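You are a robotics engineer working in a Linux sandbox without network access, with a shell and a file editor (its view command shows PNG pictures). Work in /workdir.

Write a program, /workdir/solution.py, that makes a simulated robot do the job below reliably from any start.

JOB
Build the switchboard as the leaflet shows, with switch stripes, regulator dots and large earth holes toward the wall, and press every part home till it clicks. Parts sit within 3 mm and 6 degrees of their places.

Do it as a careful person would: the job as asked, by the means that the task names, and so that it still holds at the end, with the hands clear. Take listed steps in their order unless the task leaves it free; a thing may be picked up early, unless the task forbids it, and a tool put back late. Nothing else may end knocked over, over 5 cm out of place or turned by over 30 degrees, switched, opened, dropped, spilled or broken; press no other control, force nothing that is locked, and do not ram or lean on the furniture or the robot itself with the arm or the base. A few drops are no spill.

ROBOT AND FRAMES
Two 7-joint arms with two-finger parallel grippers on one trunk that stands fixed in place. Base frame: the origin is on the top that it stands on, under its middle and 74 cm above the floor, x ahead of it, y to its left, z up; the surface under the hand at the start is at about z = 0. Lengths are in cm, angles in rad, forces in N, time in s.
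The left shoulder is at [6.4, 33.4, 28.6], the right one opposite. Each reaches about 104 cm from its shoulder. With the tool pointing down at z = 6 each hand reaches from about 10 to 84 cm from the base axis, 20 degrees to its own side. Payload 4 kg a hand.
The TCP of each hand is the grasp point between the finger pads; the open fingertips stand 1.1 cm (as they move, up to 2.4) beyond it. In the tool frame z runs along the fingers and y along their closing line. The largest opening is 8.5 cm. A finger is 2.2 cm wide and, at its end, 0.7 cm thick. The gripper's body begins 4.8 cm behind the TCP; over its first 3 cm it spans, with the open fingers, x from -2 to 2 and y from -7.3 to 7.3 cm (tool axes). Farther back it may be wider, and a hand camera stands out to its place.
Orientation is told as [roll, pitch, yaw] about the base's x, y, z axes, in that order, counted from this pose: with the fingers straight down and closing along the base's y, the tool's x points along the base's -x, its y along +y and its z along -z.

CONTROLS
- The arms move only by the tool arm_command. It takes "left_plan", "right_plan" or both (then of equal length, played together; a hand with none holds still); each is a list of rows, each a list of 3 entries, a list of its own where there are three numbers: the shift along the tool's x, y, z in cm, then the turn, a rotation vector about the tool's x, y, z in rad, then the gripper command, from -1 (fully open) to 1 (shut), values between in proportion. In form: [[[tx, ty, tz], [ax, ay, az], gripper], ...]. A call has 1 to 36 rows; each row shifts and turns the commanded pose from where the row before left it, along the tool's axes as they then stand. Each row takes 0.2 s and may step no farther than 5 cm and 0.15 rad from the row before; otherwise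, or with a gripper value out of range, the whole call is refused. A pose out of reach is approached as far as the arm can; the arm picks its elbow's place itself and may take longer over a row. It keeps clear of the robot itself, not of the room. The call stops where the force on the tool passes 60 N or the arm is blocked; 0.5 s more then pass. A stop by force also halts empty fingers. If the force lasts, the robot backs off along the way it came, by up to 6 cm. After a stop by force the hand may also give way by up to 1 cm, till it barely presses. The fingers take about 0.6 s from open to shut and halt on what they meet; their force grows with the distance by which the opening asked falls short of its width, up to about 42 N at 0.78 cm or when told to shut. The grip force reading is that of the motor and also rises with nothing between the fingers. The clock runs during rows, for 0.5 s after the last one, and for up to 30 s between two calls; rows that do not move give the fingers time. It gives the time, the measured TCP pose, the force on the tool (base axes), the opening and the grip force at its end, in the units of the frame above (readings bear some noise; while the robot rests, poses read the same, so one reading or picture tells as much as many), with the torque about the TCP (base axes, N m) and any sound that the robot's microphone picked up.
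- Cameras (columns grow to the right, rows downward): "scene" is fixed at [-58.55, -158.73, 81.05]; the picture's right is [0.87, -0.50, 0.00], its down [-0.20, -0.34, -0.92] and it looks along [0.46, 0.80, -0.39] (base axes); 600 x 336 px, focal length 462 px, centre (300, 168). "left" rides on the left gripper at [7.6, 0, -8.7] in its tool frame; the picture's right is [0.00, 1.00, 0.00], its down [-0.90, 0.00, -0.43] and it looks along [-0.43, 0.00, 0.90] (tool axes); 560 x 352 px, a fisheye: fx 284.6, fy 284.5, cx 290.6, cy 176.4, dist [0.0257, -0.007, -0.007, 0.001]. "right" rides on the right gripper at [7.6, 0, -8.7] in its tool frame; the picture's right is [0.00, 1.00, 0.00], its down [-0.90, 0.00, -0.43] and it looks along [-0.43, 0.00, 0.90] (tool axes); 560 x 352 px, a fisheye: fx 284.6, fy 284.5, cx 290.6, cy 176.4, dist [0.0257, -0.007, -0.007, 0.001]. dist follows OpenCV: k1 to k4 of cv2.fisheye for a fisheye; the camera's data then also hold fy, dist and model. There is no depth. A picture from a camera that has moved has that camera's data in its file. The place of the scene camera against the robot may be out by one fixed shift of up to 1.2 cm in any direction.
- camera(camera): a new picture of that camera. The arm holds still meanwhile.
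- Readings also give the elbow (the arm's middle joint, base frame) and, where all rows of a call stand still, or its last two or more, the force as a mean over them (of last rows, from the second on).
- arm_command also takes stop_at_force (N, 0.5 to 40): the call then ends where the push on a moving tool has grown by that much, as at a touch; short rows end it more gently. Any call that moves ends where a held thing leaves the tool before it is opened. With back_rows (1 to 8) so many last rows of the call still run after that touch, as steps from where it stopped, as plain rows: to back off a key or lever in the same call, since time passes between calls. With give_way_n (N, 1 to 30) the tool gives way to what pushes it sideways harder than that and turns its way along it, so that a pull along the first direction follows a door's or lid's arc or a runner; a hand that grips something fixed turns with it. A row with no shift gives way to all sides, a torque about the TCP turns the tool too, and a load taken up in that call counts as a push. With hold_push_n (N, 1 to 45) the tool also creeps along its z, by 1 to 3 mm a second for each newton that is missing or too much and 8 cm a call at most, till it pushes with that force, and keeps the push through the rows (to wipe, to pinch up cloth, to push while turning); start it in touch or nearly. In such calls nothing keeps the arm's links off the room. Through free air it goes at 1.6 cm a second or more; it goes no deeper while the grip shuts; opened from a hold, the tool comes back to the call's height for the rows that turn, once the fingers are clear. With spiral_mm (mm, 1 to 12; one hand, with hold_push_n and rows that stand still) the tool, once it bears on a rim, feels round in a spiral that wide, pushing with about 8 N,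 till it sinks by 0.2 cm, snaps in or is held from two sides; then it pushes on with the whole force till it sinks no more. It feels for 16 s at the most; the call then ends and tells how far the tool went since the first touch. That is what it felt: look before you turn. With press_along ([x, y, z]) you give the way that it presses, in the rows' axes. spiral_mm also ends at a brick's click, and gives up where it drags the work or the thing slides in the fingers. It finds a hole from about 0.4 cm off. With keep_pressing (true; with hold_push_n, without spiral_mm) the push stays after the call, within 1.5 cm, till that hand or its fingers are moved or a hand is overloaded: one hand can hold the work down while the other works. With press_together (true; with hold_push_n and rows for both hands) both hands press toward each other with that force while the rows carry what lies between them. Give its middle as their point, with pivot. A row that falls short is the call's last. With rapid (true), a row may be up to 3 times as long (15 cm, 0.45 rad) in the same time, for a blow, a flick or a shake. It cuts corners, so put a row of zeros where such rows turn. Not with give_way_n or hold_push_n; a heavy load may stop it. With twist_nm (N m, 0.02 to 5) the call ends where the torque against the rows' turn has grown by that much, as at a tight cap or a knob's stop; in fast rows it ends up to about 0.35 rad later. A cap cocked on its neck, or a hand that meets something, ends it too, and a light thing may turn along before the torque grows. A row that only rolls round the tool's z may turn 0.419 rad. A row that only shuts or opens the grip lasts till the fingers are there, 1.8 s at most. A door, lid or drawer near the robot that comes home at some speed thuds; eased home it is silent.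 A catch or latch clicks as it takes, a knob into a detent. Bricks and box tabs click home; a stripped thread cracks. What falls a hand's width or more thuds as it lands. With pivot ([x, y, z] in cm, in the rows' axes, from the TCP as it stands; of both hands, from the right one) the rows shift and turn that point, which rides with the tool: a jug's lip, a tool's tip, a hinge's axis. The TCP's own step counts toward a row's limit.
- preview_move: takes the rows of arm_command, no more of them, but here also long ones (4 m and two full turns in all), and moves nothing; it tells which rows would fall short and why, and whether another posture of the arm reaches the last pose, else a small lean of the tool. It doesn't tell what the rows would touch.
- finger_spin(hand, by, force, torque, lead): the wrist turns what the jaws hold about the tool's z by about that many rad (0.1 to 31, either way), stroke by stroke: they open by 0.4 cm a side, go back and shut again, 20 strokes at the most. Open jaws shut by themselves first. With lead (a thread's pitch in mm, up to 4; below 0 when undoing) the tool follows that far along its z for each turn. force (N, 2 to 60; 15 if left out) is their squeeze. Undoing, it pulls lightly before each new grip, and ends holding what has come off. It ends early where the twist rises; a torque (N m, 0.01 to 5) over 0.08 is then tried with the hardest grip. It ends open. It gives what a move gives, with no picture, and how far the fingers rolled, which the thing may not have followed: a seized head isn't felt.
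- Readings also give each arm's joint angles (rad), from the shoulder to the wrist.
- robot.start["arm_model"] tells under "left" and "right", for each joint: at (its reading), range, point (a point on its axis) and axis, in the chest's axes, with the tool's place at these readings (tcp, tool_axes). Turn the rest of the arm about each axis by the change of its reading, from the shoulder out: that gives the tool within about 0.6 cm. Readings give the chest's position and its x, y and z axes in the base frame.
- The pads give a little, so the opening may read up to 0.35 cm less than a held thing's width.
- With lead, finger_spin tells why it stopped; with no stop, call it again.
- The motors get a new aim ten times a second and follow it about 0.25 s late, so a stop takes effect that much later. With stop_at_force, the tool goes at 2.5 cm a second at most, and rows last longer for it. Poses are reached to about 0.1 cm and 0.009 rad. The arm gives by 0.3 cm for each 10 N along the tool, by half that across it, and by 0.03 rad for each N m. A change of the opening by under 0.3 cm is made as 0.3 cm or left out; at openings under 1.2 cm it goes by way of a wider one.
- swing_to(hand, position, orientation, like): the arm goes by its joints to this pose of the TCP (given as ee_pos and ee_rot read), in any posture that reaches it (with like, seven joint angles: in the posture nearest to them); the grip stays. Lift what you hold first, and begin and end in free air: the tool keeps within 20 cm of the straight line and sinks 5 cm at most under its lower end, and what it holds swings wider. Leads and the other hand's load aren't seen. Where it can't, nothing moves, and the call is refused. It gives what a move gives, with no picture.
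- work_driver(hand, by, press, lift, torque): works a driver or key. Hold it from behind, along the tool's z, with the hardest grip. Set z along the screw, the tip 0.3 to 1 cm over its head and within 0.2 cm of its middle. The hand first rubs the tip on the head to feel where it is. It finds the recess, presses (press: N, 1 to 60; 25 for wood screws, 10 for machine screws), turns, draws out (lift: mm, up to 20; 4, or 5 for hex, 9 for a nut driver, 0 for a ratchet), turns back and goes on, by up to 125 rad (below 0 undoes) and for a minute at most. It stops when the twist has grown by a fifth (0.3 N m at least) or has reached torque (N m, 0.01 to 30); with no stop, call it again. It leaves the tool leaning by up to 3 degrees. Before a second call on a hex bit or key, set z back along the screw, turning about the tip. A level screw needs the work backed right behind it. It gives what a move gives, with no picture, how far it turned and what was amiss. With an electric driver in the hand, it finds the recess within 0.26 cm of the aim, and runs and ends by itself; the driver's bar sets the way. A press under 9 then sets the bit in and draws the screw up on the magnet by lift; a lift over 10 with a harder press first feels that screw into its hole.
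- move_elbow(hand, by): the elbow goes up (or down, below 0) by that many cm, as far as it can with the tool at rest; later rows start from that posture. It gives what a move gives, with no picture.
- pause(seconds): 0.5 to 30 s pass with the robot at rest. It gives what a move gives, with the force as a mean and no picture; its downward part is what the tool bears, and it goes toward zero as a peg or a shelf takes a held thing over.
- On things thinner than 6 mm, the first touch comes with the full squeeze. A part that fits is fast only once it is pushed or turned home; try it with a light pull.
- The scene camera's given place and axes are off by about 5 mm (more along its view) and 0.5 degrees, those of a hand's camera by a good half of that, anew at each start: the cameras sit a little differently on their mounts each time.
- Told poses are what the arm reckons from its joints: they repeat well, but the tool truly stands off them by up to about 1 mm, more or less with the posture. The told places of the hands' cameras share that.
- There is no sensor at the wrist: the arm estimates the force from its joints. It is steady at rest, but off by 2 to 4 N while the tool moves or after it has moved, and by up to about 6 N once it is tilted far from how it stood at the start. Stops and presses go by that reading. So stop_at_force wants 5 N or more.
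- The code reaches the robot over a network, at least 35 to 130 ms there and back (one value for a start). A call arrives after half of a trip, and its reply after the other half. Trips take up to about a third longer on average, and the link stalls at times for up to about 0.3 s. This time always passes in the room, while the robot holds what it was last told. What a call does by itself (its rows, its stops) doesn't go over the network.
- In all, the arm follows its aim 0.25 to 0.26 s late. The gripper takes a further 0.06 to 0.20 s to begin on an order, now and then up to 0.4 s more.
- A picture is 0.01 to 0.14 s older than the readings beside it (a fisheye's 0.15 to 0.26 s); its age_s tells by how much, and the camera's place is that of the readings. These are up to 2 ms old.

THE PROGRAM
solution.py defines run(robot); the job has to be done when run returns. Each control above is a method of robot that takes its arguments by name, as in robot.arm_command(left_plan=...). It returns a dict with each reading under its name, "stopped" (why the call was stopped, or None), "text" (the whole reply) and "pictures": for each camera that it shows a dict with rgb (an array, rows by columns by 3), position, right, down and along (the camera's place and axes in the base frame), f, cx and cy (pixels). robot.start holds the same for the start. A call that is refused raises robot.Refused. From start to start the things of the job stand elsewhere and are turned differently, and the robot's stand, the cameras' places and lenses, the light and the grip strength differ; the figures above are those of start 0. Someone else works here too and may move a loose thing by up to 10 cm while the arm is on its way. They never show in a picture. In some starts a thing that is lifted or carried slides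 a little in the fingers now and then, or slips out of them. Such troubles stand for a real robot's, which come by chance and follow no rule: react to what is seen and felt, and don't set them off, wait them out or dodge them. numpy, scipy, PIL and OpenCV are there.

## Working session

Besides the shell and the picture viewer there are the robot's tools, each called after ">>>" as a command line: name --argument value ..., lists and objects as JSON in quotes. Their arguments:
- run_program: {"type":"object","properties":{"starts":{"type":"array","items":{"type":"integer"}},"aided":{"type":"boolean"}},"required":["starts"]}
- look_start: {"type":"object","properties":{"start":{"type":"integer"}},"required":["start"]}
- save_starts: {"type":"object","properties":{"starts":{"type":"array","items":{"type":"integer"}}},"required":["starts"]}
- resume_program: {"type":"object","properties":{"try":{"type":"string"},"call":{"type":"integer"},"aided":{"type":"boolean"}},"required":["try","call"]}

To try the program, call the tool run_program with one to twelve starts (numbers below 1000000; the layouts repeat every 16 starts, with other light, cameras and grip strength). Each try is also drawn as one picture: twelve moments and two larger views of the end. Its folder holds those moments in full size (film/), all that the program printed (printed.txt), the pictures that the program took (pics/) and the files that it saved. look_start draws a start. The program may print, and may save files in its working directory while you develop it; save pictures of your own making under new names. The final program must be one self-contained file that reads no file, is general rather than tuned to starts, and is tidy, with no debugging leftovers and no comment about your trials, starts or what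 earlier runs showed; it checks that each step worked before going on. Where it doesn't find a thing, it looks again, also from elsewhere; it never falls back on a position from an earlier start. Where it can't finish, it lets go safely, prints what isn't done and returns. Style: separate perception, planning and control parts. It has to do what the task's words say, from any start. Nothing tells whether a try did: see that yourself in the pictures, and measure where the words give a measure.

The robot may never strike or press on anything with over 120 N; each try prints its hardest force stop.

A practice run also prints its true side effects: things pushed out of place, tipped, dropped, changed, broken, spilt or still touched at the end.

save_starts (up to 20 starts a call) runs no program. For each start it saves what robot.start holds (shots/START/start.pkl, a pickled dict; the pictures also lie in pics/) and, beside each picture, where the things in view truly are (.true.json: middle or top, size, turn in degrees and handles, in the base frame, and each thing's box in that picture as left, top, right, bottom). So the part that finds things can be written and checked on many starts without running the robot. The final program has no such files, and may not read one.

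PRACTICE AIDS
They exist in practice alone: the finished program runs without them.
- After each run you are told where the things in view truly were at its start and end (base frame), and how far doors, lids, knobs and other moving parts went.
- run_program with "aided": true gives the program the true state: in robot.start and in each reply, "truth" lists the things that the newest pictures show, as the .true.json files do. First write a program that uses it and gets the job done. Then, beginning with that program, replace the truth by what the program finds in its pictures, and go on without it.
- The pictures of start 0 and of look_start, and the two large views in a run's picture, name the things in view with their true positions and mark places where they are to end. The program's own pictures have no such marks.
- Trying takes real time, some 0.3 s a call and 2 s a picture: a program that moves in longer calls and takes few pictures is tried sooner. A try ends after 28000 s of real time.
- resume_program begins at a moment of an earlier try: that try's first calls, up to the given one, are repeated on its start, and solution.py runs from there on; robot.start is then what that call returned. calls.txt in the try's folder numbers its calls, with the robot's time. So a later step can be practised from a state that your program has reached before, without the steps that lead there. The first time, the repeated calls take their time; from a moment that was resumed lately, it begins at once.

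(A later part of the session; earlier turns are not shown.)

```bash
cd /workdir && cat src/bb_robot.py src/c_picture.py src/d_fit.py
```

```text
# ======================================================================================
# The robot's shape and kinematics
# ======================================================================================

SIDES = ("left", "right")
WIDEST = 8.5
LINK_RADIUS = 5.0
MAST_BALLS = np.concatenate([balls_along([0, 0, 1], [0, 0, 5.5], 3, 5.1), [[-15, 0, 87, 11]]])
MAST_BOXES = [Box.between(pose(), (-13.5, -3.6, 8.8), (8.5, 3.6, 12.9)),
              Box.between(pose((-1.3, 0, 12), turn(Y * -0.23)), (-3.8, -3, 0), (3.2, 3, 80))]


def fingertip(opening):
    """How far the fingertips stand beyond the TCP."""
    return np.sqrt(32.66 - (opening / 2 - 0.5) ** 2) - 3.29


def hand_balls(opening, narrowest):
    """The hand in the tool's frame, for all openings between these two."""
    inner, tip = opening / 2, fingertip(narrowest)
    half = [(x, inner + out, tip - back, 0) for x in (-1.1, 0, 1.1) for out, back in ((0, 0), (0.7, 0), (1.4, 0.6))]
    half += [(x, inner + 0.7, tip - back, 0.8) for x in (-0.45, 0.45) for back in (1.3, 2.4, 3.5)]
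    half += [(0, inner + 1.2, tip - 5.5, 2.1), (0, inner / 2 + 3.4, -5.4, 2.1), (0, 5.4, -7.5, 2.2),
             (0, 2, -7, 2.3), (5.8, 2.6, -15.2, 2.6)]
    middle = [(8.1, 0, -9.9, 2.4), (5, 0, -11.5, 2.2), (-3.8, 0, -10.2, 2.6)]
    return np.concatenate([half, np.array(half) * [1, -1, 1, 1], middle, balls_along(Z * -12.5, Z * -31, 6, 4.4)])


def finger_boxes(tool, opening):
    """What the fingers hide from their own camera."""
    inner, tip = opening / 2, fingertip(opening)
    spans = [(1.1, inner, inner + 1.45, tip - 4, tip), (1.9, inner, inner + 3.2, tip - 6.5, tip - 3.7),
             (1.9, inner / 2, 7.5, -8, min(-4.2, tip - 7.5))]
    return [Box.between(tool @ flat_pose(0, 0, 0, yaw), (-x, near, back), (x, far, front))
            for yaw in (0, np.pi) for x, near, far, back, front in spans]


def joint_turns(angles, axis):
    """Rotation matrices about y (axis 1) or z (axis 2)."""
    first, second = (axis + 1) % 3, (axis + 2) % 3
    result = np.zeros(np.shape(angles) + (3, 3))
    result[..., axis, axis] = 1
    result[..., first, first] = result[..., second, second] = np.cos(angles)
    result[..., second, first] = np.sin(angles)
    result[..., first, second] = -result[..., second, first]
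    return result


def chain(angles):
    """The rotation of joints that turn about z, y, z and so on."""
    result = joint_turns(angles[0], 2)
    for index, angle in enumerate(angles[1:]):
        result = result @ joint_turns(angle, 1 + index % 2)
    return result


def wrapped(angle):
    return (angle + np.pi) % (2 * np.pi) - np.pi


class Kinematics:
    """One arm, measured from the robot's model of it stretched straight up."""
    SWIVELS = np.array([0, 0.45, -0.45, 0.95, -0.95, 1.5, -1.5])

    def __init__(self, model, chest):
        points, axes = np.array(model["point"]) + chest, unit(np.array(model["axis"]))
        tool = pose(np.array(model["tcp"]) + chest, Rotation.from_matrix(np.transpose(model["tool_axes"])).as_matrix())
        for index in reversed(range(7)):
            undo = pose(points[index], turn(-axes[index] * model["at"][index])) @ pose(-points[index])
            points[index + 1:], axes[index + 1:] = place(undo, points[index + 1:]), axes[index + 1:] @ undo[:3, :3].T
            tool = undo @ tool
        self.signs = np.sign((axes * [Z, Y, Z, Y, Z, Y, Z]).sum(1))
        self.limits = np.array(model["range"]).T
        self.shoulder = np.r_[points[0, :2], points[1, 2]]
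        self.upper_arm = np.array([0, points[2, 1] - points[0, 1], points[3, 2] - points[1, 2]])
        self.forearm = np.array([0, points[4, 1] - points[2, 1], points[5, 2] - points[3, 2]])
        self.hand_length = tool[2, 3] - points[5, 2]
        self.tool_axes = tool[:3, :3]
        self.column = balls_along(self.shoulder * [1, 1, 0.05], self.shoulder, 8, LINK_RADIUS + 0.3)

    def forward(self, joints):
        """Elbow, wrist and tool pose for any array of postures."""
        angles = np.moveaxis(joints * self.signs, -1, 0)
        upper = chain(angles[:2])
        lower = upper @ chain(angles[2:4])
        hand = lower @ chain(angles[4:])
        elbow = self.shoulder + upper @ self.upper_arm
        wrist = elbow + lower @ self.forearm
        tool = np.zeros(elbow.shape[:-1] + (4, 4))
        tool[..., :3, :3], tool[..., 3, 3] = hand @ self.tool_axes, 1
        tool[..., :3, 3] = wrist + hand[..., 2] * self.hand_length
        return elbow, wrist, tool

    def links(self, elbow, wrist):
        shoulder = np.broadcast_to(self.shoulder, elbow.shape)
        return np.concatenate([balls_along(shoulder, elbow, 9, LINK_RADIUS + 0.4)[..., 1:, :],
                               balls_along(elbow, wrist, 7, LINK_RADIUS)[..., 1:, :]], -2)

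    def balls(self, joints, opening):
        """The whole arm in one posture."""
        elbow, wrist, tool = self.forward(joints)
        hand = hand_balls(opening, opening)
        hand = np.column_stack([place(tool, hand[:, :3]), hand[:, 3]])
        return np.concatenate([self.column, self.links(elbow, wrist), hand[hand[:, 3] > 0]])

    def postures(self, tools):
        """All elbow-up postures for each tool pose, and how awkward each is (infinite if impossible)."""
        (_, first, upper), (_, second, lower), swivel = self.upper_arm, self.forearm, self.SWIVELS
        hand = tools[:, None, :3, :3] @ self.tool_axes.T
        wrist = tools[:, None, :3, 3] - hand[..., 2] * self.hand_length - self.shoulder
        excess = (wrist ** 2).sum(-1) - self.upper_arm @ self.upper_arm - self.forearm @ self.forearm
        with np.errstate(invalid="ignore", divide="ignore"):
            a, b = 2 * upper * lower, 2 * first * lower * np.sin(swivel)
            bend = np.arctan2(b, a) + np.arccos((excess - 2 * first * second * np.cos(swivel)) / np.hypot(a, b))
            local = self.upper_arm + chain([swivel, bend]) @ self.forearm
            radius = np.hypot(wrist[..., 0], wrist[..., 1])
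            heading = np.arctan2(wrist[..., 1], wrist[..., 0]) - np.arcsin(local[..., 1] / radius)
            lean = (np.arctan2(np.sqrt(radius ** 2 - local[..., 1] ** 2), wrist[..., 2])
                    - np.arctan2(local[..., 0], local[..., 2]))
            rest = np.swapaxes(chain([heading, lean, swivel, bend]), -1, -2) @ hand
            angles = np.stack(np.broadcast_arrays(
                heading, lean, swivel, bend, np.arctan2(rest[..., 1, 2], rest[..., 0, 2]),
                np.arccos(np.clip(rest[..., 2, 2], -1, 1)), np.arctan2(rest[..., 2, 1], -rest[..., 2, 0])), -1)
        flipped = angles * [1, 1, 1, 1, 1, -1, 1] + np.array([0, 0, 0, 0, np.pi, 0, np.pi])
        joints = np.nan_to_num(wrapped(np.concatenate([angles, flipped], 1)) * self.signs, nan=np.pi)
        room = np.minimum(joints - self.limits[0], self.limits[1] - joints).min(-1)
        size = np.abs(joints)
        cost = 2 * size[..., 2] + 3 * ramp(room, 0.25, 0) + 5 * ramp(size[..., 3], 0.75, 0.3)
        cost += 3 * ramp(size[..., 4], 1.6, 3) + 3 * ramp(size[..., 0], 2.0, 3)
        return joints, np.where((room > 0.05) & (size[..., 3] > 0.3), cost, np.inf)


def swing_time(first, second):
    return 0.8 + 2.9 * np.abs(first - second).max(-1)


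# ======================================================================================
# Perception: pictures
# ======================================================================================

@dataclass
class Picture:
    """A picture with its projection. The camera's frame is right, down, along."""
    rgb: np.ndarray
    usable: np.ndarray
    frame: np.ndarray
    focal: np.ndarray
    centre: np.ndarray
    fisheye: np.ndarray = None
    robot: tuple = ()     # balls that stand for the robot's body

    @staticmethod
    def from_reply(data, mount=np.eye(4)):
        rgb = np.asarray(data["rgb"], np.float32)
        axes = Rotation.from_matrix(np.array([data["right"], data["down"], data["along"]], float).T)
        picture = Picture(rgb, np.ones(rgb.shape[:2], np.uint8), pose(data["position"], axes.as_matrix()) @ mount,
                          np.array([data["f"], data.get("fy", data["f"])], float), np.array([data["cx"], data["cy"]]))
        if data.get("model") == "fisheye":
            picture.fisheye = np.r_[np.array(data["dist"], float)[::-1], 1]
            picture.usable[:] = 0
            cv2.circle(picture.usable, tuple(picture.centre.astype(int).tolist()), 312, 1, -1)
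        return picture

    @property
    def eye(self):
        return self.frame[:3, 3]

    def project(self, points, frame=None):
        frame = self.frame if frame is None else frame
        local = (points - frame[:3, 3]) @ frame[:3, :3]
        if self.fisheye is None:
            return self.centre + self.focal * local[..., :2] / np.maximum(local[..., 2:], 1e-3)
        radius = np.maximum(np.hypot(local[..., 0], local[..., 1]), 1e-9)
        angle = np.minimum(np.arctan2(radius, local[..., 2]), 1.45)
        bent = angle * np.polyval(self.fisheye, angle * angle)
        return self.centre + self.focal * local[..., :2] * (bent / radius)[..., None]

    def rays(self, pixels):
        flat = (np.asarray(pixels, float) - self.centre) / self.focal
        if self.fisheye is None:
            return np.concatenate([flat, np.ones_like(flat[..., :1])], -1) @ self.frame[:3, :3].T
        angle = bent = np.maximum(np.linalg.norm(flat, axis=-1, keepdims=True), 1e-9)
        for _ in range(4):
            angle = bent / np.polyval(self.fisheye, angle * angle)
        return np.concatenate([flat * np.sin(angle) / bent, np.cos(angle)], -1) @ self.frame[:3, :3].T

    def on_plane(self, pixels, height):
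        rays = self.rays(pixels)
        return self.eye + rays * (height - self.eye[2]) / np.minimum(rays[..., 2:], -1e-3)

    def shows(self, pixels):
        return sample(self.usable, pixels, cv2.INTER_NEAREST) > 0

    def close_up(self, point, radius, scale=None):
        """The neighbourhood of a point as a plain camera aimed at it would see it; scale is in px per cm."""
        distance = np.linalg.norm(point - self.eye)
        native = self.focal[0] / distance
        scale = scale or float(np.clip(native, 9, min(24, 280 / radius)))
        along = (point - self.eye) / distance
        right = unit(np.cross(self.frame[:3, 1], along))
        half = int(radius * scale)
        view = Picture(None, None, pose(self.eye, np.column_stack([right, np.cross(along, right), along])),
                       np.full(2, scale * distance), np.full(2, float(half)))
        steps = np.arange(2 * half + 1)
        pixels = self.project(self.eye + view.rays(np.dstack(np.meshgrid(steps, steps))))
        smooth = cv2.GaussianBlur(self.rgb, (0, 0), 0.4 * native / scale) if native > 1.4 * scale else self.rgb
        view.rgb = np.maximum(sample(smooth, pixels, cv2.INTER_CUBIC, cv2.BORDER_REPLICATE), 0)
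        view.usable = sample(self.usable, pixels, cv2.INTER_NEAREST)
        return view

    def paint_box(self, image, box, value, margin=0.0):
        corners = box.corners(margin)
        first, second = np.triu_indices(8, 1)
        share = np.linspace(0, 1, 9)[:, None, None]
        points = (corners[first] * share + corners[second] * (1 - share)).reshape(-1, 3)
        points = points[(points - self.eye) @ self.frame[:3, 2] > 0.5]
        if len(points) > 2:
            hull = cv2.convexHull(np.clip(self.project(points), -3000, 3000).round().astype(np.int32))
            cv2.fillConvexPoly(image, hull, value)

    def paint_ball(self, image, ball, value):
        offset = ball[:3] - self.eye
        distance = np.linalg.norm(offset)
        if distance > ball[3] and offset @ self.frame[:3, 2] > -0.1 * distance:
            side = unit(np.cross(offset, [0.31, 0.57, 0.76]))
            rim = disc(2 * ball[3], 0)[:, :2] @ [side, np.cross(side, offset / distance)]
            cv2.fillConvexPoly(image, cv2.convexHull(self.project(ball[:3] + rim).round().astype(np.int32)), value)

    def hide(self, boxes, margin=0.0):
        for box in boxes:
            self.paint_box(self.usable, box, 0, margin)

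    def labels(self, shape, at):
        """For each pixel the patch of the shape that it shows, with the shape at this pose."""
        image = np.zeros(self.usable.shape, np.uint8)
        corners = np.clip(self.project(place(at, shape.corners)), -2000, 2000)
        corners = (corners * 16).round().astype(np.int32)
        eye = place(inverse(at), self.eye)
        depth = np.maximum(shape.spans[:, 0] - eye[2], eye[2] - shape.spans[:, 1])
        order = np.lexsort((shape.normals[:, 2].round(2), -depth))
        for face in order[shape.facing(eye)[order]]:
            cv2.fillConvexPoly(image, corners[shape.faces[face]], int(shape.patches[face]), cv2.LINE_8, 4)
        return image


def sample(image, pixels, method=cv2.INTER_LINEAR, border=cv2.BORDER_CONSTANT):
    flat = np.clip(pixels, -1e4, 1e4).astype(np.float32).reshape(-1, 2)
    values = cv2.remap(image, np.resize(flat, (len(flat) // 1000 + 1, 1000, 2)), None, method, borderMode=border)
    return values.reshape((-1,) + image.shape[2:])[:len(flat)].reshape(pixels.shape[:-1] + image.shape[2:])


def colour_features(rgb):
    """Log brightness, and the red and blue shares against green."""
    logs = np.log(rgb + 6.0)
    return np.stack([logs.mean(-1), logs[..., 0] - logs[..., 1], logs[..., 2] - logs[..., 1]], -1)


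def ramp(value, zero, one):
    return np.clip((value - zero) / (one - zero), 0, 1)


def greenness(features):
    """How much greener than grey a colour is; low for wood, floor and all parts."""
    red, blue = features[..., 1], features[..., 2]
    return np.minimum(-(red + blue) / 2, 0.06 - 1.2 * red)


def peak(response, steps):
    """The place and height of each row's maximum, between the samples."""
    rows = np.arange(len(response))
    best = np.clip(response.argmax(1), 1, len(steps) - 2)
    before, top, after = response[rows, best - 1], response[rows, best], response[rows, best + 1]
    between = np.clip(0.5 * (before - after) / np.minimum(before - 2 * top + after, -1e-6), -1, 1)
    return steps[best] + between * (steps[1] - steps[0]), np.where(top >= np.maximum(before, after), top, 0)


def edge_pixels(picture, points, along, frame=None):
    """Pixels of points on edges, with each edge's normal in the picture."""
    pixels = picture.project(points, frame)
    tangents = unit(picture.project(points + 0.01 * along, frame) - pixels)
    return pixels, np.column_stack([-tangents[:, 1], tangents[:, 0]])


def profiles(image, pixels, normals, steps):
    """The picture's values across edges, averaged along them a little."""
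    across = pixels[:, None] + steps[:, None] * normals[:, None]
    along = np.column_stack([normals[:, 1], -normals[:, 0]])[:, None]
    return sum(sample(image, across + side * along, cv2.INTER_CUBIC) for side in (-1, 0, 1)) / 3


# ======================================================================================
# Perception: fitting the parts' shapes
# ======================================================================================

def patch_colours(view, shape, labels):
    count = len(shape.materials)
    inner = cv2.erode(labels, np.ones((3, 3))) == cv2.dilate(labels, np.ones((3, 3)))
    weights = (view.usable * np.where(inner, 1.0, 0.02)).ravel()
    sums = [np.bincount(labels.ravel(), weights * view.rgb[..., channel].ravel(), count) for channel in range(3)]
    return np.column_stack(sums) / (np.bincount(labels.ravel(), weights, count)[:, None] + 1e-6)


def match_edges(view, shape, at, reach):
    """Seeks the shape's visible edges in the view, up to reach pixels from where they should be.

    Gives points of the shape, their edges' normals, where they were found, and how clearly.
    """
    labels = view.labels(shape, at)
    colours = patch_colours(view, shape, labels)
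    first = np.flatnonzero(shape.facing(place(inverse(at), view.eye))[shape.face_of_corner])
    lines = shape.corners[shape.next_corner[first]] - shape.corners[first]
    counts = np.ceil(np.linalg.norm(lines, axis=1) / 0.3).astype(int)
    edge = np.repeat(np.arange(len(first)), counts)
    share = (np.arange(len(edge)) - (np.cumsum(counts) - counts)[edge] + 0.5) / counts[edge]
    points = shape.corners[first[edge]] + lines[edge] * share[:, None]
    pixels, normals = edge_pixels(view, place(at, points), unit(lines[edge]) @ at[:3, :3].T)
    inside, outside = (sample(labels, pixels + side * normals, cv2.INTER_NEAREST) for side in (-1.3, 1.3))
    keep = (inside == shape.patches[shape.face_of_corner[first[edge]]]) & (outside < inside)
    keep &= view.shows(pixels + 2 * normals) & view.shows(pixels - 2 * normals)
    points, pixels, normals, inside, outside = (a[keep] for a in (points, pixels, normals, inside, outside))
    if not len(points):
        return points, normals, pixels, np.zeros(0)
    steps = np.arange(-reach - 1.5, reach + 1.6, 0.5)
    values = profiles(view.rgb, pixels, normals, steps)
    contrast = np.where(outside[:, None] == 0, values[:, -2:].mean(1), colours[outside]) - colours[inside]
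    response = ((values[:, 4:] - values[:, :-4]) * unit(contrast)[:, None]).sum(-1)
    offsets, strength = peak(response * (1 - 0.4 * (steps[2:-2] / (reach + 0.5)) ** 2), steps[2:-2])
    clarity = ramp(np.minimum(strength, np.linalg.norm(contrast, axis=1)), 6, 40)
    return points, normals, pixels + offsets[:, None] * normals, clarity


def adjust(views, shape, poses, count, reaches):
    """Finds count unknowns, each expected within about 1, so that the shape's edges meet those in the views.

    poses(unknowns) gives the shape's pose for each view.
    """
    unknowns = np.zeros(count)
    for reach in reaches:
        matches = [match_edges(view, shape, at, reach) for view, at in zip(views, poses(unknowns))]
        clarity = np.concatenate([match[3] for match in matches])

        def misses(trial):
            return np.concatenate([((view.project(place(at, points)) - found) * normals).sum(1)
                                   for view, at, (points, normals, found, _) in zip(views, poses(trial), matches)])

        miss = misses(unknowns)
        slopes = np.column_stack([(misses(unknowns + step) - miss) / 0.01 for step in 0.01 * np.eye(count)])
        step = np.zeros(count)
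        for softness in reach * np.array([1, 0.6, 0.4, 0.3]):
            weighted = slopes.T * clarity / (1 + ((miss + slopes @ step) / softness) ** 2)
            step = -np.linalg.solve(weighted @ slopes + np.eye(count), weighted @ miss + unknowns)
        unknowns = unknowns + step
    return unknowns


def nudge(amounts):
    return pose(amounts[:3], turn(amounts[3:]))


def refine(view, shape, start, axes, freedom, reaches=(3, 2, 1.5, 1.5)):
    """The pose at which the shape fits; freedom is how far it may be off along and about these axes."""
    pivot = pose(place(start, shape.centre), axes)
    spread = np.diag(freedom)[np.flatnonzero(freedom)]

    def poses(unknowns):
        return [pivot @ nudge(unknowns @ spread) @ inverse(pivot) @ start]

    return poses(adjust([view], shape, poses, len(spread), reaches))[0]


def agreement(view, shape, at):
    """The share of the shape's visible edges that the view shows in their place."""
    points, normals, found, clarity = match_edges(view, shape, at, 3)
    miss = ((view.project(place(at, points)) - found) * normals).sum(1)
    return float((ramp(clarity, 0, 0.3) * ramp(np.abs(miss), 1.6, 0.6)).sum() / (len(points) + 3))


def calibrate(pictures, board, leeway):
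    """The board's pose and the error of the camera's mount, from several pictures of the empty board."""
    views = [picture.close_up(board[:3, 3], 16) for picture in pictures]
    spread = np.diag([1, 1, 0.3, 0, 0, 0.05])[[0, 1, 2, 5]] * leeway

    def solution(unknowns):
        return board @ nudge(unknowns[:4] @ spread), nudge(unknowns[4:] * np.repeat([0.12, 0.002], 3))

    def poses(unknowns):
        at, mount = solution(unknowns)
        return [picture.frame @ inverse(mount) @ inverse(picture.frame) @ at for picture in pictures]

    best = adjust(views, BOARD, poses, 10, (8, 6, 4, 3, 2, 1.5, 1.5))
    return *solution(best), np.median([agreement(view, BOARD, at) for view, at in zip(views, poses(best))])


def measure_hold(picture, tool, kind, hold):
    """The part's pose in the tool's frame as the picture shows it between the fingers, and how well it fits."""
    shape, radius = kind.shape, float(np.linalg.norm(kind.shape.high - kind.shape.centre)) + 1.5
    view = picture.close_up(place(tool @ hold, shape.centre), min(radius, 11))
    coarse = picture.close_up(place(tool @ hold, shape.centre), min(radius, 11), 9)
    freedom = [0.6, 0.08, 0.5, 0.015, 0.15, 0.015]
    fits = []
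    for shift, pitch in [(0, 0), (0.5, 0), (-0.5, 0), (0, 0.25), (0, -0.25)]:
        at = tool @ pose(shift * X + Z, turn(pitch * Y)) @ pose(-Z) @ hold
        at = refine(view, shape, refine(coarse, shape, at, tool[:3, :3], freedom, (4, 3, 2)), tool[:3, :3], freedom)
        fits.append((agreement(view, shape, at), inverse(tool) @ at))
        if fits[-1][0] > 0.8:
            break
    return max(fits, key=lambda fit: fit[0])[::-1]


def measure_seated(picture, kind, home):
    """How the part stands against its place, as a pose in that place's frame, and how well it fits."""
    view = picture.close_up(place(home, kind.shape.centre), 16 if kind is COVER else 5)
    at = refine(view, kind.shape, home, home[:3, :3], [0.2, 0.2, 0.3, 0.02, 0.02, 0.03], (4, 3, 2, 1.5))
    return inverse(home) @ at, agreement(view, kind.shape, at)
```

```bash
cd /workdir && cat src/e_sight.py dev/debug.py dev/build.py
```

```text
# ======================================================================================
# Perception: telling the parts apart
# ======================================================================================

# Colour features less those of the table nearby: means, then spreads.
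# Two rows for each material: its upright faces, then those that face up.
# The last row is for things of a stronger green than the table's.
LOOKS = np.array([
    [-0.50, 0.00, -0.02, 0.45, 0.055, 0.075], [0.00, 0.00, 0.00, 0.18, 0.035, 0.035],
    [-0.90, 0.11, 0.05, 0.35, 0.060, 0.110], [-0.20, 0.18, 0.19, 0.22, 0.040, 0.045],
    [0.25, 0.12, 0.10, 0.36, 0.050, 0.070], [0.88, 0.17, 0.16, 0.24, 0.040, 0.040],
    [0.00, 0.12, 0.10, 0.36, 0.050, 0.070], [0.60, 0.17, 0.17, 0.24, 0.040, 0.040],
    [-0.55, 0.95, -0.05, 0.40, 0.400, 0.150], [0.00, 0.95, 0.05, 0.35, 0.400, 0.150],
    [-0.50, 0.70, -0.65, 0.35, 0.170, 0.300], [0.20, 0.65, -0.60, 0.28, 0.200, 0.300],
    [-0.50, -0.55, -0.45, 0.40, 0.170, 0.220],
], np.float32)
LEVEL = [0.5, 0.5, 0.08, 0, 0, 0.15]


def table_colours(picture):
    """For each pixel the colour features of the bare table around it."""
    features = colour_features(cv2.GaussianBlur(picture.rgb, (0, 0), 0.7))
    weight = ramp(greenness(features), 0.06, 0.13) * picture.usable
    sums = np.dstack([features * weight[..., None], weight]).astype(np.float32)
    sums = cv2.resize(sums, None, fx=0.25, fy=0.25, interpolation=cv2.INTER_AREA)
    sums = cv2.GaussianBlur(sums, (0, 0), 5) + 0.01 * cv2.GaussianBlur(sums, (0, 0), 25) + 1e-12
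    return cv2.resize(sums[..., :3] / sums[..., 3:], picture.rgb.shape[1::-1])


def gains(picture, table):
    """For each pixel and each row of LOOKS, how much better it explains the pixel than the table does."""
    off = ((colour_features(picture.rgb) - table)[..., None, :] - LOOKS[:, :3]) / LOOKS[:, 3:]
    cost = 3.5 * np.log1p((off * off).sum(-1) / 4) + np.log(LOOKS[:, 3:]).sum(1)
    gain = np.clip(cost[..., :2].min(-1, keepdims=True) - cost, -8, 8) * picture.usable[..., None]
    gain[..., :2] = 0
    return gain.astype(np.float32)


def looks_of(view, shape, at):
    """For each pixel the row of LOOKS that it would show; 0 beside the shape."""
    rows = 2 * shape.materials
    rows[shape.patches] += shape.normals @ at[2, :3] > 0.6
    return rows[view.labels(shape, at)]


@dataclass
class Sighting:
    kind: Kind
    pose: np.ndarray
    distance: float = 0.0                       # from which it was seen
    doubts: dict = field(default_factory=dict)  # how much worse each kind fits
    face_seen: bool = False
    poses: dict = field(default_factory=dict)   # the best pose of each kind


class Neighbourhood:
    """The part of a picture around one thing, for trying shapes on it."""

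    def __init__(self, picture, table, point, radius, scale=None):
        self.view = picture.close_up(point, radius, scale)
        self.gain = gains(self.view, sample(table, picture.project(point)[None], border=cv2.BORDER_REPLICATE)[0])
        self.scale = self.view.focal[0] / np.linalg.norm(point - picture.eye)

    def score(self, shape, at):
        rows = looks_of(self.view, shape, at)
        return np.take_along_axis(self.gain, rows[..., None], -1).sum() / self.scale ** 2

    def best_shift(self, shape, at, reach):
        """The score and the pose after the best level shift of up to reach cm."""
        rows = looks_of(self.view, shape, at)
        down, right = np.nonzero(rows)
        steps = np.arange(-int(reach * self.scale), int(reach * self.scale) + 1, 2)
        shifts = grid(steps, steps).astype(int)
        height, width, count = self.gain.shape
        index = ((down * width + right) * count + rows[down, right])[:, None] + shifts @ [count, width * count]
        scores = self.gain.take(index, mode="clip").sum(0)
        centre = place(at, shape.centre)
        found = self.view.on_plane(self.view.project(centre) + shifts[scores.argmax()], centre[2])
        return scores.max() / self.scale ** 2, shifted(at, found - centre)

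    def confirms(self, shape, at):
        """Whether the shape is in view at this pose, with its colours and edges, and stands free."""
        inside = self.view.labels(shape, at) > 0
        if not inside.any() or self.view.usable[inside].mean() < 0.8:
            return False
        gap, band = (cv2.dilate(inside.astype(np.uint8), np.ones((2 * int(width * self.scale) + 1,) * 2)) > 0
                     for width in (0.3, 0.8))
        crowded = (self.gain.max(-1)[band & ~gap] > 2.5).mean()
        mean_gain = self.score(shape, at) * self.scale ** 2 / inside.sum()
        return crowded < 0.3 and mean_gain > 1.0 and agreement(self.view, shape, at) > 0.42


def settled(kind, rough, floor):
    """The resting pose of this kind that is nearest to a rough pose, or None."""
    rest = max(kind.rests, key=lambda candidate: candidate[2, :3] @ rough[2, :3])
    if rest[2, :3] @ rough[2, :3] < 0.94:
        return None
    at = flat_pose(0, 0, floor, yaw_of(rough @ inverse(rest))) @ rest
    return shifted(at, (place(rough, Z * 1.5) - place(at, Z * 1.5)) * [1, 1, 0])


def rough_poses(near, point, kinds, floor):
    """The best few guesses at what lies at this point, as (score, kind, pose)."""
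    guesses = []
    for kind in kinds:
        for rest in kind.rests:
            lying = abs(rest[2, 2]) < 0.5
            if lying and min(rest[2, :2]) > -0.5:
                continue
            period = 2 * np.pi if lying else {"narrow": np.pi, "wide": np.pi / 2, "cap": 0.1}[kind.family]
            tries = [near.best_shift(kind.shape, flat_pose(*point[:2], floor, yaw) @ rest, 2.0)
                     for yaw in np.arange(0, period - 0.01, np.pi / 12)]
            score, at = max(tries, key=lambda attempt: attempt[0])
            guesses.append((score, kind, at))
    guesses.sort(key=lambda guess: -guess[0])
    return [guess for guess in guesses[:3] if guess[0] > 0.75 * guesses[0][0]]


def identify(picture, table, guesses, floor):
    """Tries each kind and each way round on rough (kind, pose) guesses; gives the best as a sighting, or None."""
    point = place(guesses[0][1], guesses[0][0].shape.centre)
    wide, near = Neighbourhood(picture, table, point, 4.6, 8), Neighbourhood(picture, table, point, 4.6)
    fits = []
    for guessed, rough in guesses:
        rough = refine(wide.view, guessed.shape, rough, np.eye(3), LEVEL, (4, 3, 2))
        for kind in [other for other in SMALL_KINDS if other.family == guessed.family]:
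            if kind.family == "cap" and kind is not guessed:
                continue
            for quarters in range(0, 4, {"narrow": 2, "wide": 1, "cap": 4}[kind.family]):
                at = settled(kind, rough @ flat_pose(0, 0, 0, quarters * np.pi / 2), floor)
                if at is not None:
                    at = refine(near.view, kind.shape, at, np.eye(3), LEVEL, (3, 2, 1.5))
                    fits.append((near.score(kind.shape, at) + feature_support(near.view, kind.shape, at), kind, at))
    best, kind, at = max(fits, key=lambda fit: fit[0])
    if not near.confirms(kind.shape, at):
        return None
    fits = sorted((fit for fit in fits if fit[1].family == kind.family), key=lambda fit: fit[0])
    doubts, poses = {fit[1]: best - fit[0] for fit in fits}, {fit[1]: fit[2] for fit in fits}
    distance = float(np.linalg.norm(picture.eye - point))
    return Sighting(kind, at, distance, doubts, bool(unit(picture.eye - point) @ at[:3, 2] > 0.45 and distance < 27), poses)


def recognise(picture, table, point, floor=0.0):
    near = Neighbourhood(picture, table, point, 6.0, 5)
    guesses = rough_poses(near, point, [WHITE_SWITCH, OUTLET, LENS, KNOB], floor)
    return identify(picture, table, [guess[1:] for guess in guesses], floor) if guesses else None


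def feature_support(view, shape, at):
    """How well the view bears out the edges of what stands on a module's face, or is drawn on it."""
    points, normals, found, clarity = match_edges(view, shape, at, 2)
    miss = ((view.project(place(at, points)) - found) * normals).sum(1)
    feature = (points[:, 2] > FACE - 0.01) & (np.abs(points[:, :2]) < shape.high[:2] - 0.1).all(1)
    return 0.2 * float((ramp(clarity, 0, 0.3) * ramp(np.abs(miss), 1.4, 0.4) - 0.4)[feature].sum())


# ---------------- development wrapper ----------------
import pickle, time, io, os, traceback, functools
np.set_printoptions(precision=2, suppress=True, linewidth=200)
DBG = dict(t=0.0, n=0, pic=0, truth=None, job=None)
def _log(*a): print(f"{DBG['t']:6.1f} #{DBG['n']}", *a, flush=True)
def _named():
    N = {k: v for k, v in globals().items() if isinstance(v, (type, Kind)) and getattr(v, '__module__', None) == Job.__module__}
    N.update({f'seat{i}': s for i, s in enumerate(SEATS)}); return N
def dbg_dump(obj, name, robot=None):
    ids = {id(v): k for k, v in _named().items()}
    class P(pickle.Pickler):
        def persistent_id(s, o): return 'robot' if isinstance(o, Spy) else ids.get(id(o))
    with open(name, 'wb') as f: P(f).dump(obj)
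def dbg_load(name, robot=None):
    N = _named(); N['robot'] = robot
    class U(pickle.Unpickler):
        def persistent_load(s, k): return N[k]
    return U(open(name, 'rb')).load()
class Spy:
    def __init__(s, r): s.r = r; s.start = r.start; s.Refused = r.Refused
    def __getattr__(s, name):
        def f(**k):
            try: rep = getattr(s.r, name)(**k)
            except s.r.Refused as e: _log('REFUSED', name, str(e)[:300]); raise
            DBG['n'] += 1; DBG['t'] = rep.get('t', DBG['t'])
            if name == 'camera': DBG['truth'] = rep.get('truth'); DBG['raw'] = rep['pictures']
            odd = {a: str(b)[:150] for a, b in rep.items() if b is not None and not a.startswith(('left_', 'right_', 'chest', 'text', 'truth', 'pictures', 'left joints', 'right joints', 'stopped in')) and a != 't'}
            if odd and not (list(odd) == ['stopped'] and 'stop_at_force' in k and 'left the' not in odd['stopped']): _log('  ~', name, odd)
            return rep
        return f
def _things():
    T = DBG['truth']; return [] if T is None else T['things'] if isinstance(T, dict) else T
def _near(p):
    T = _things()
    if not T: return ''
    t = min(T, key=lambda t: np.linalg.norm(np.array(t['centre']) - p)); return f"| true {t['name'][:11]} d={np.array(t['centre']) - p} yaw {t['yaw']} tilt {t['tilt']}"
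def _tilt(T): return round(np.degrees(np.arctan2(T[2, 0], -T[2, 2])))
def _wrap(cls, name, after=None, before=None):
    f = getattr(cls, name) if cls else globals()[name]
    @functools.wraps(f)
    def g(*a, **k):
        if before: before(*a, **k)
        r = f(*a, **k)
        if after: after(r, *a, **k)
        return r
    setattr(cls, name, g) if cls else globals().__setitem__(name, g)
def _pic(r, job):
    DBG['pic'] += 1; a = job.arm; raw = DBG['raw'][a.side]
    dbg_dump(dict(raw=raw, mount=a.mount, tool=a.tool, opening=a.opening, robot=r.robot, truth=_things(), load=job.load, side=a.side, boards=job.scene.boards,
                  parts=job.scene.parts, seated=job.scene.seated, leaflet=job.scene.leaflet, battens=job.scene.battens), f"p{DBG['n']:04d}.pkl")
_wrap(Job, 'take_picture', _pic)
_wrap(None, 'calibrate', lambda r, P, *a: _log('calibrate', len(P), r[0][:3, 3], round(np.degrees(yaw_of(r[0])), 2), r[1][:3, 3], round(r[2], 2)))
def _inventory(r, job, *a):
    _log('survey', len(job.scene.parts), 'parts; spare', {k.name: job.scene.spare(k) for k in SMALL_KINDS + [COVER] if job.scene.spare(k)}, 'clutter', [place(inverse(job.scene.ground), b.frame[:3, 3])[:2].round().tolist() for b in job.scene.clutter])
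_wrap(Job, 'survey', _inventory)
def _fill(job, seat):
    i = SEATS.index(seat); _log(f'=== seat {i} {seat.kind.name}'); dbg_dump((job, DBG['n'], i), f"s{DBG['n']:04d}.pkl")
_wrap(Job, 'fill', before=_fill)
def _take(job, m):
    p = m.part; d = sorted(p.doubts.values()) + [0]
    _log(f"take {m.pick.side[0]} {p.kind.name} at {p.centre} up {p.pose[2,2]:.2f} tilt {_tilt(m.pick.tool)} w {m.grasp.width:.1f}/{m.grasp.opening:.1f} cost {m.cost:.0f} doubt {d[1]:.1f} ->", 'seat' if m.goal.seating else m.goal.target[:2, 3], _tilt(m.goal.station.tool), _near(p.centre))
_wrap(Job, 'take', before=_take)
def _hold(r, pic, tool, kind, hold):
    c = kind.shape.centre; _log(f"  hold fit {r[1]:.2f} d {place(r[0], c) - place(hold, c)} rot {np.degrees(turn_vector(r[0][:3,:3] @ hold[:3,:3].T)).round(1)}", _near(place(tool @ r[0], c)))
_wrap(None, 'measure_hold', _hold)
_wrap(None, 'measure_seated', lambda r, pic, kind, home: _log(f"  seated fit {r[1]:.2f} off {r[0][:3,3]} rot {np.degrees(turn_vector(r[0][:3,:3])).round(1)}", _near(place(home, kind.shape.centre))))
def _feel(r, arm, goal, force, *a):
    if force != 10 or not r: _log(f"  feel {force} {'ok' if r else 'STOP'} left {(arm.tool - goal)[:3,3]} push {arm.push}")
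_wrap(Arm, 'feel', _feel)
def _line(r, arm, goal, *a, **k):
    if arm.push > 12 and not k: _log(f"    push {arm.push} z {arm.tool[2,3]}")
_wrap(Arm, 'line', _line)
_wrap(Scene, 'lose', before=lambda s, p: _log('  lose', p.kind.name, p.centre))
_wrap(Job, 'look_from', lambda r, job, st: _log('  view', st.side[0], place(inverse(job.scene.ground), r.eye).round(), len(job.scene.parts)))
_run = run
def run(robot):
    spy = Spy(robot); t0 = time.process_time()
    try:
        if RESUME:
            job, DBG['n'], i = dbg_load(RESUME, spy); np.random.seed(1)
            try:
                for seat in SEATS[i:STOP]: job.retry(job.fill, seat, attempts=10)
            except Trouble as e: _log('STOPPED', e)
            if STOP >= 16: job.finish()
        else:
            if STOP < 16: _wrap(Job, 'fill', before=lambda job, seat: (_ for _ in ()).throw(SystemExit) if SEATS.index(seat) >= STOP else None)
            _run(spy)
    except SystemExit: pass
    except Exception: traceback.print_exc(file=__import__('sys').stdout)
    _log('cpu', round(time.process_time() - t0))
import sys,glob
src=''.join(open(f).read() for f in sorted(glob.glob('/workdir/src/*.py'),key=lambda f:f.split('/')[-1].split('_')[0]))
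a=dict(x.split('=') for x in sys.argv[1:] if '=' in x)
if 'final' not in sys.argv: src+=open('/workdir/dev/debug.py').read()+f"\nRESUME={a.get('resume','')!r}; STOP={a.get('stop',16)}\n"+(open(a['extra']).read() if 'extra' in a else '')
compile(src,'s','exec'); open('/workdir/solution.py','w').write(src); print(len(src.splitlines()),'lines')
```

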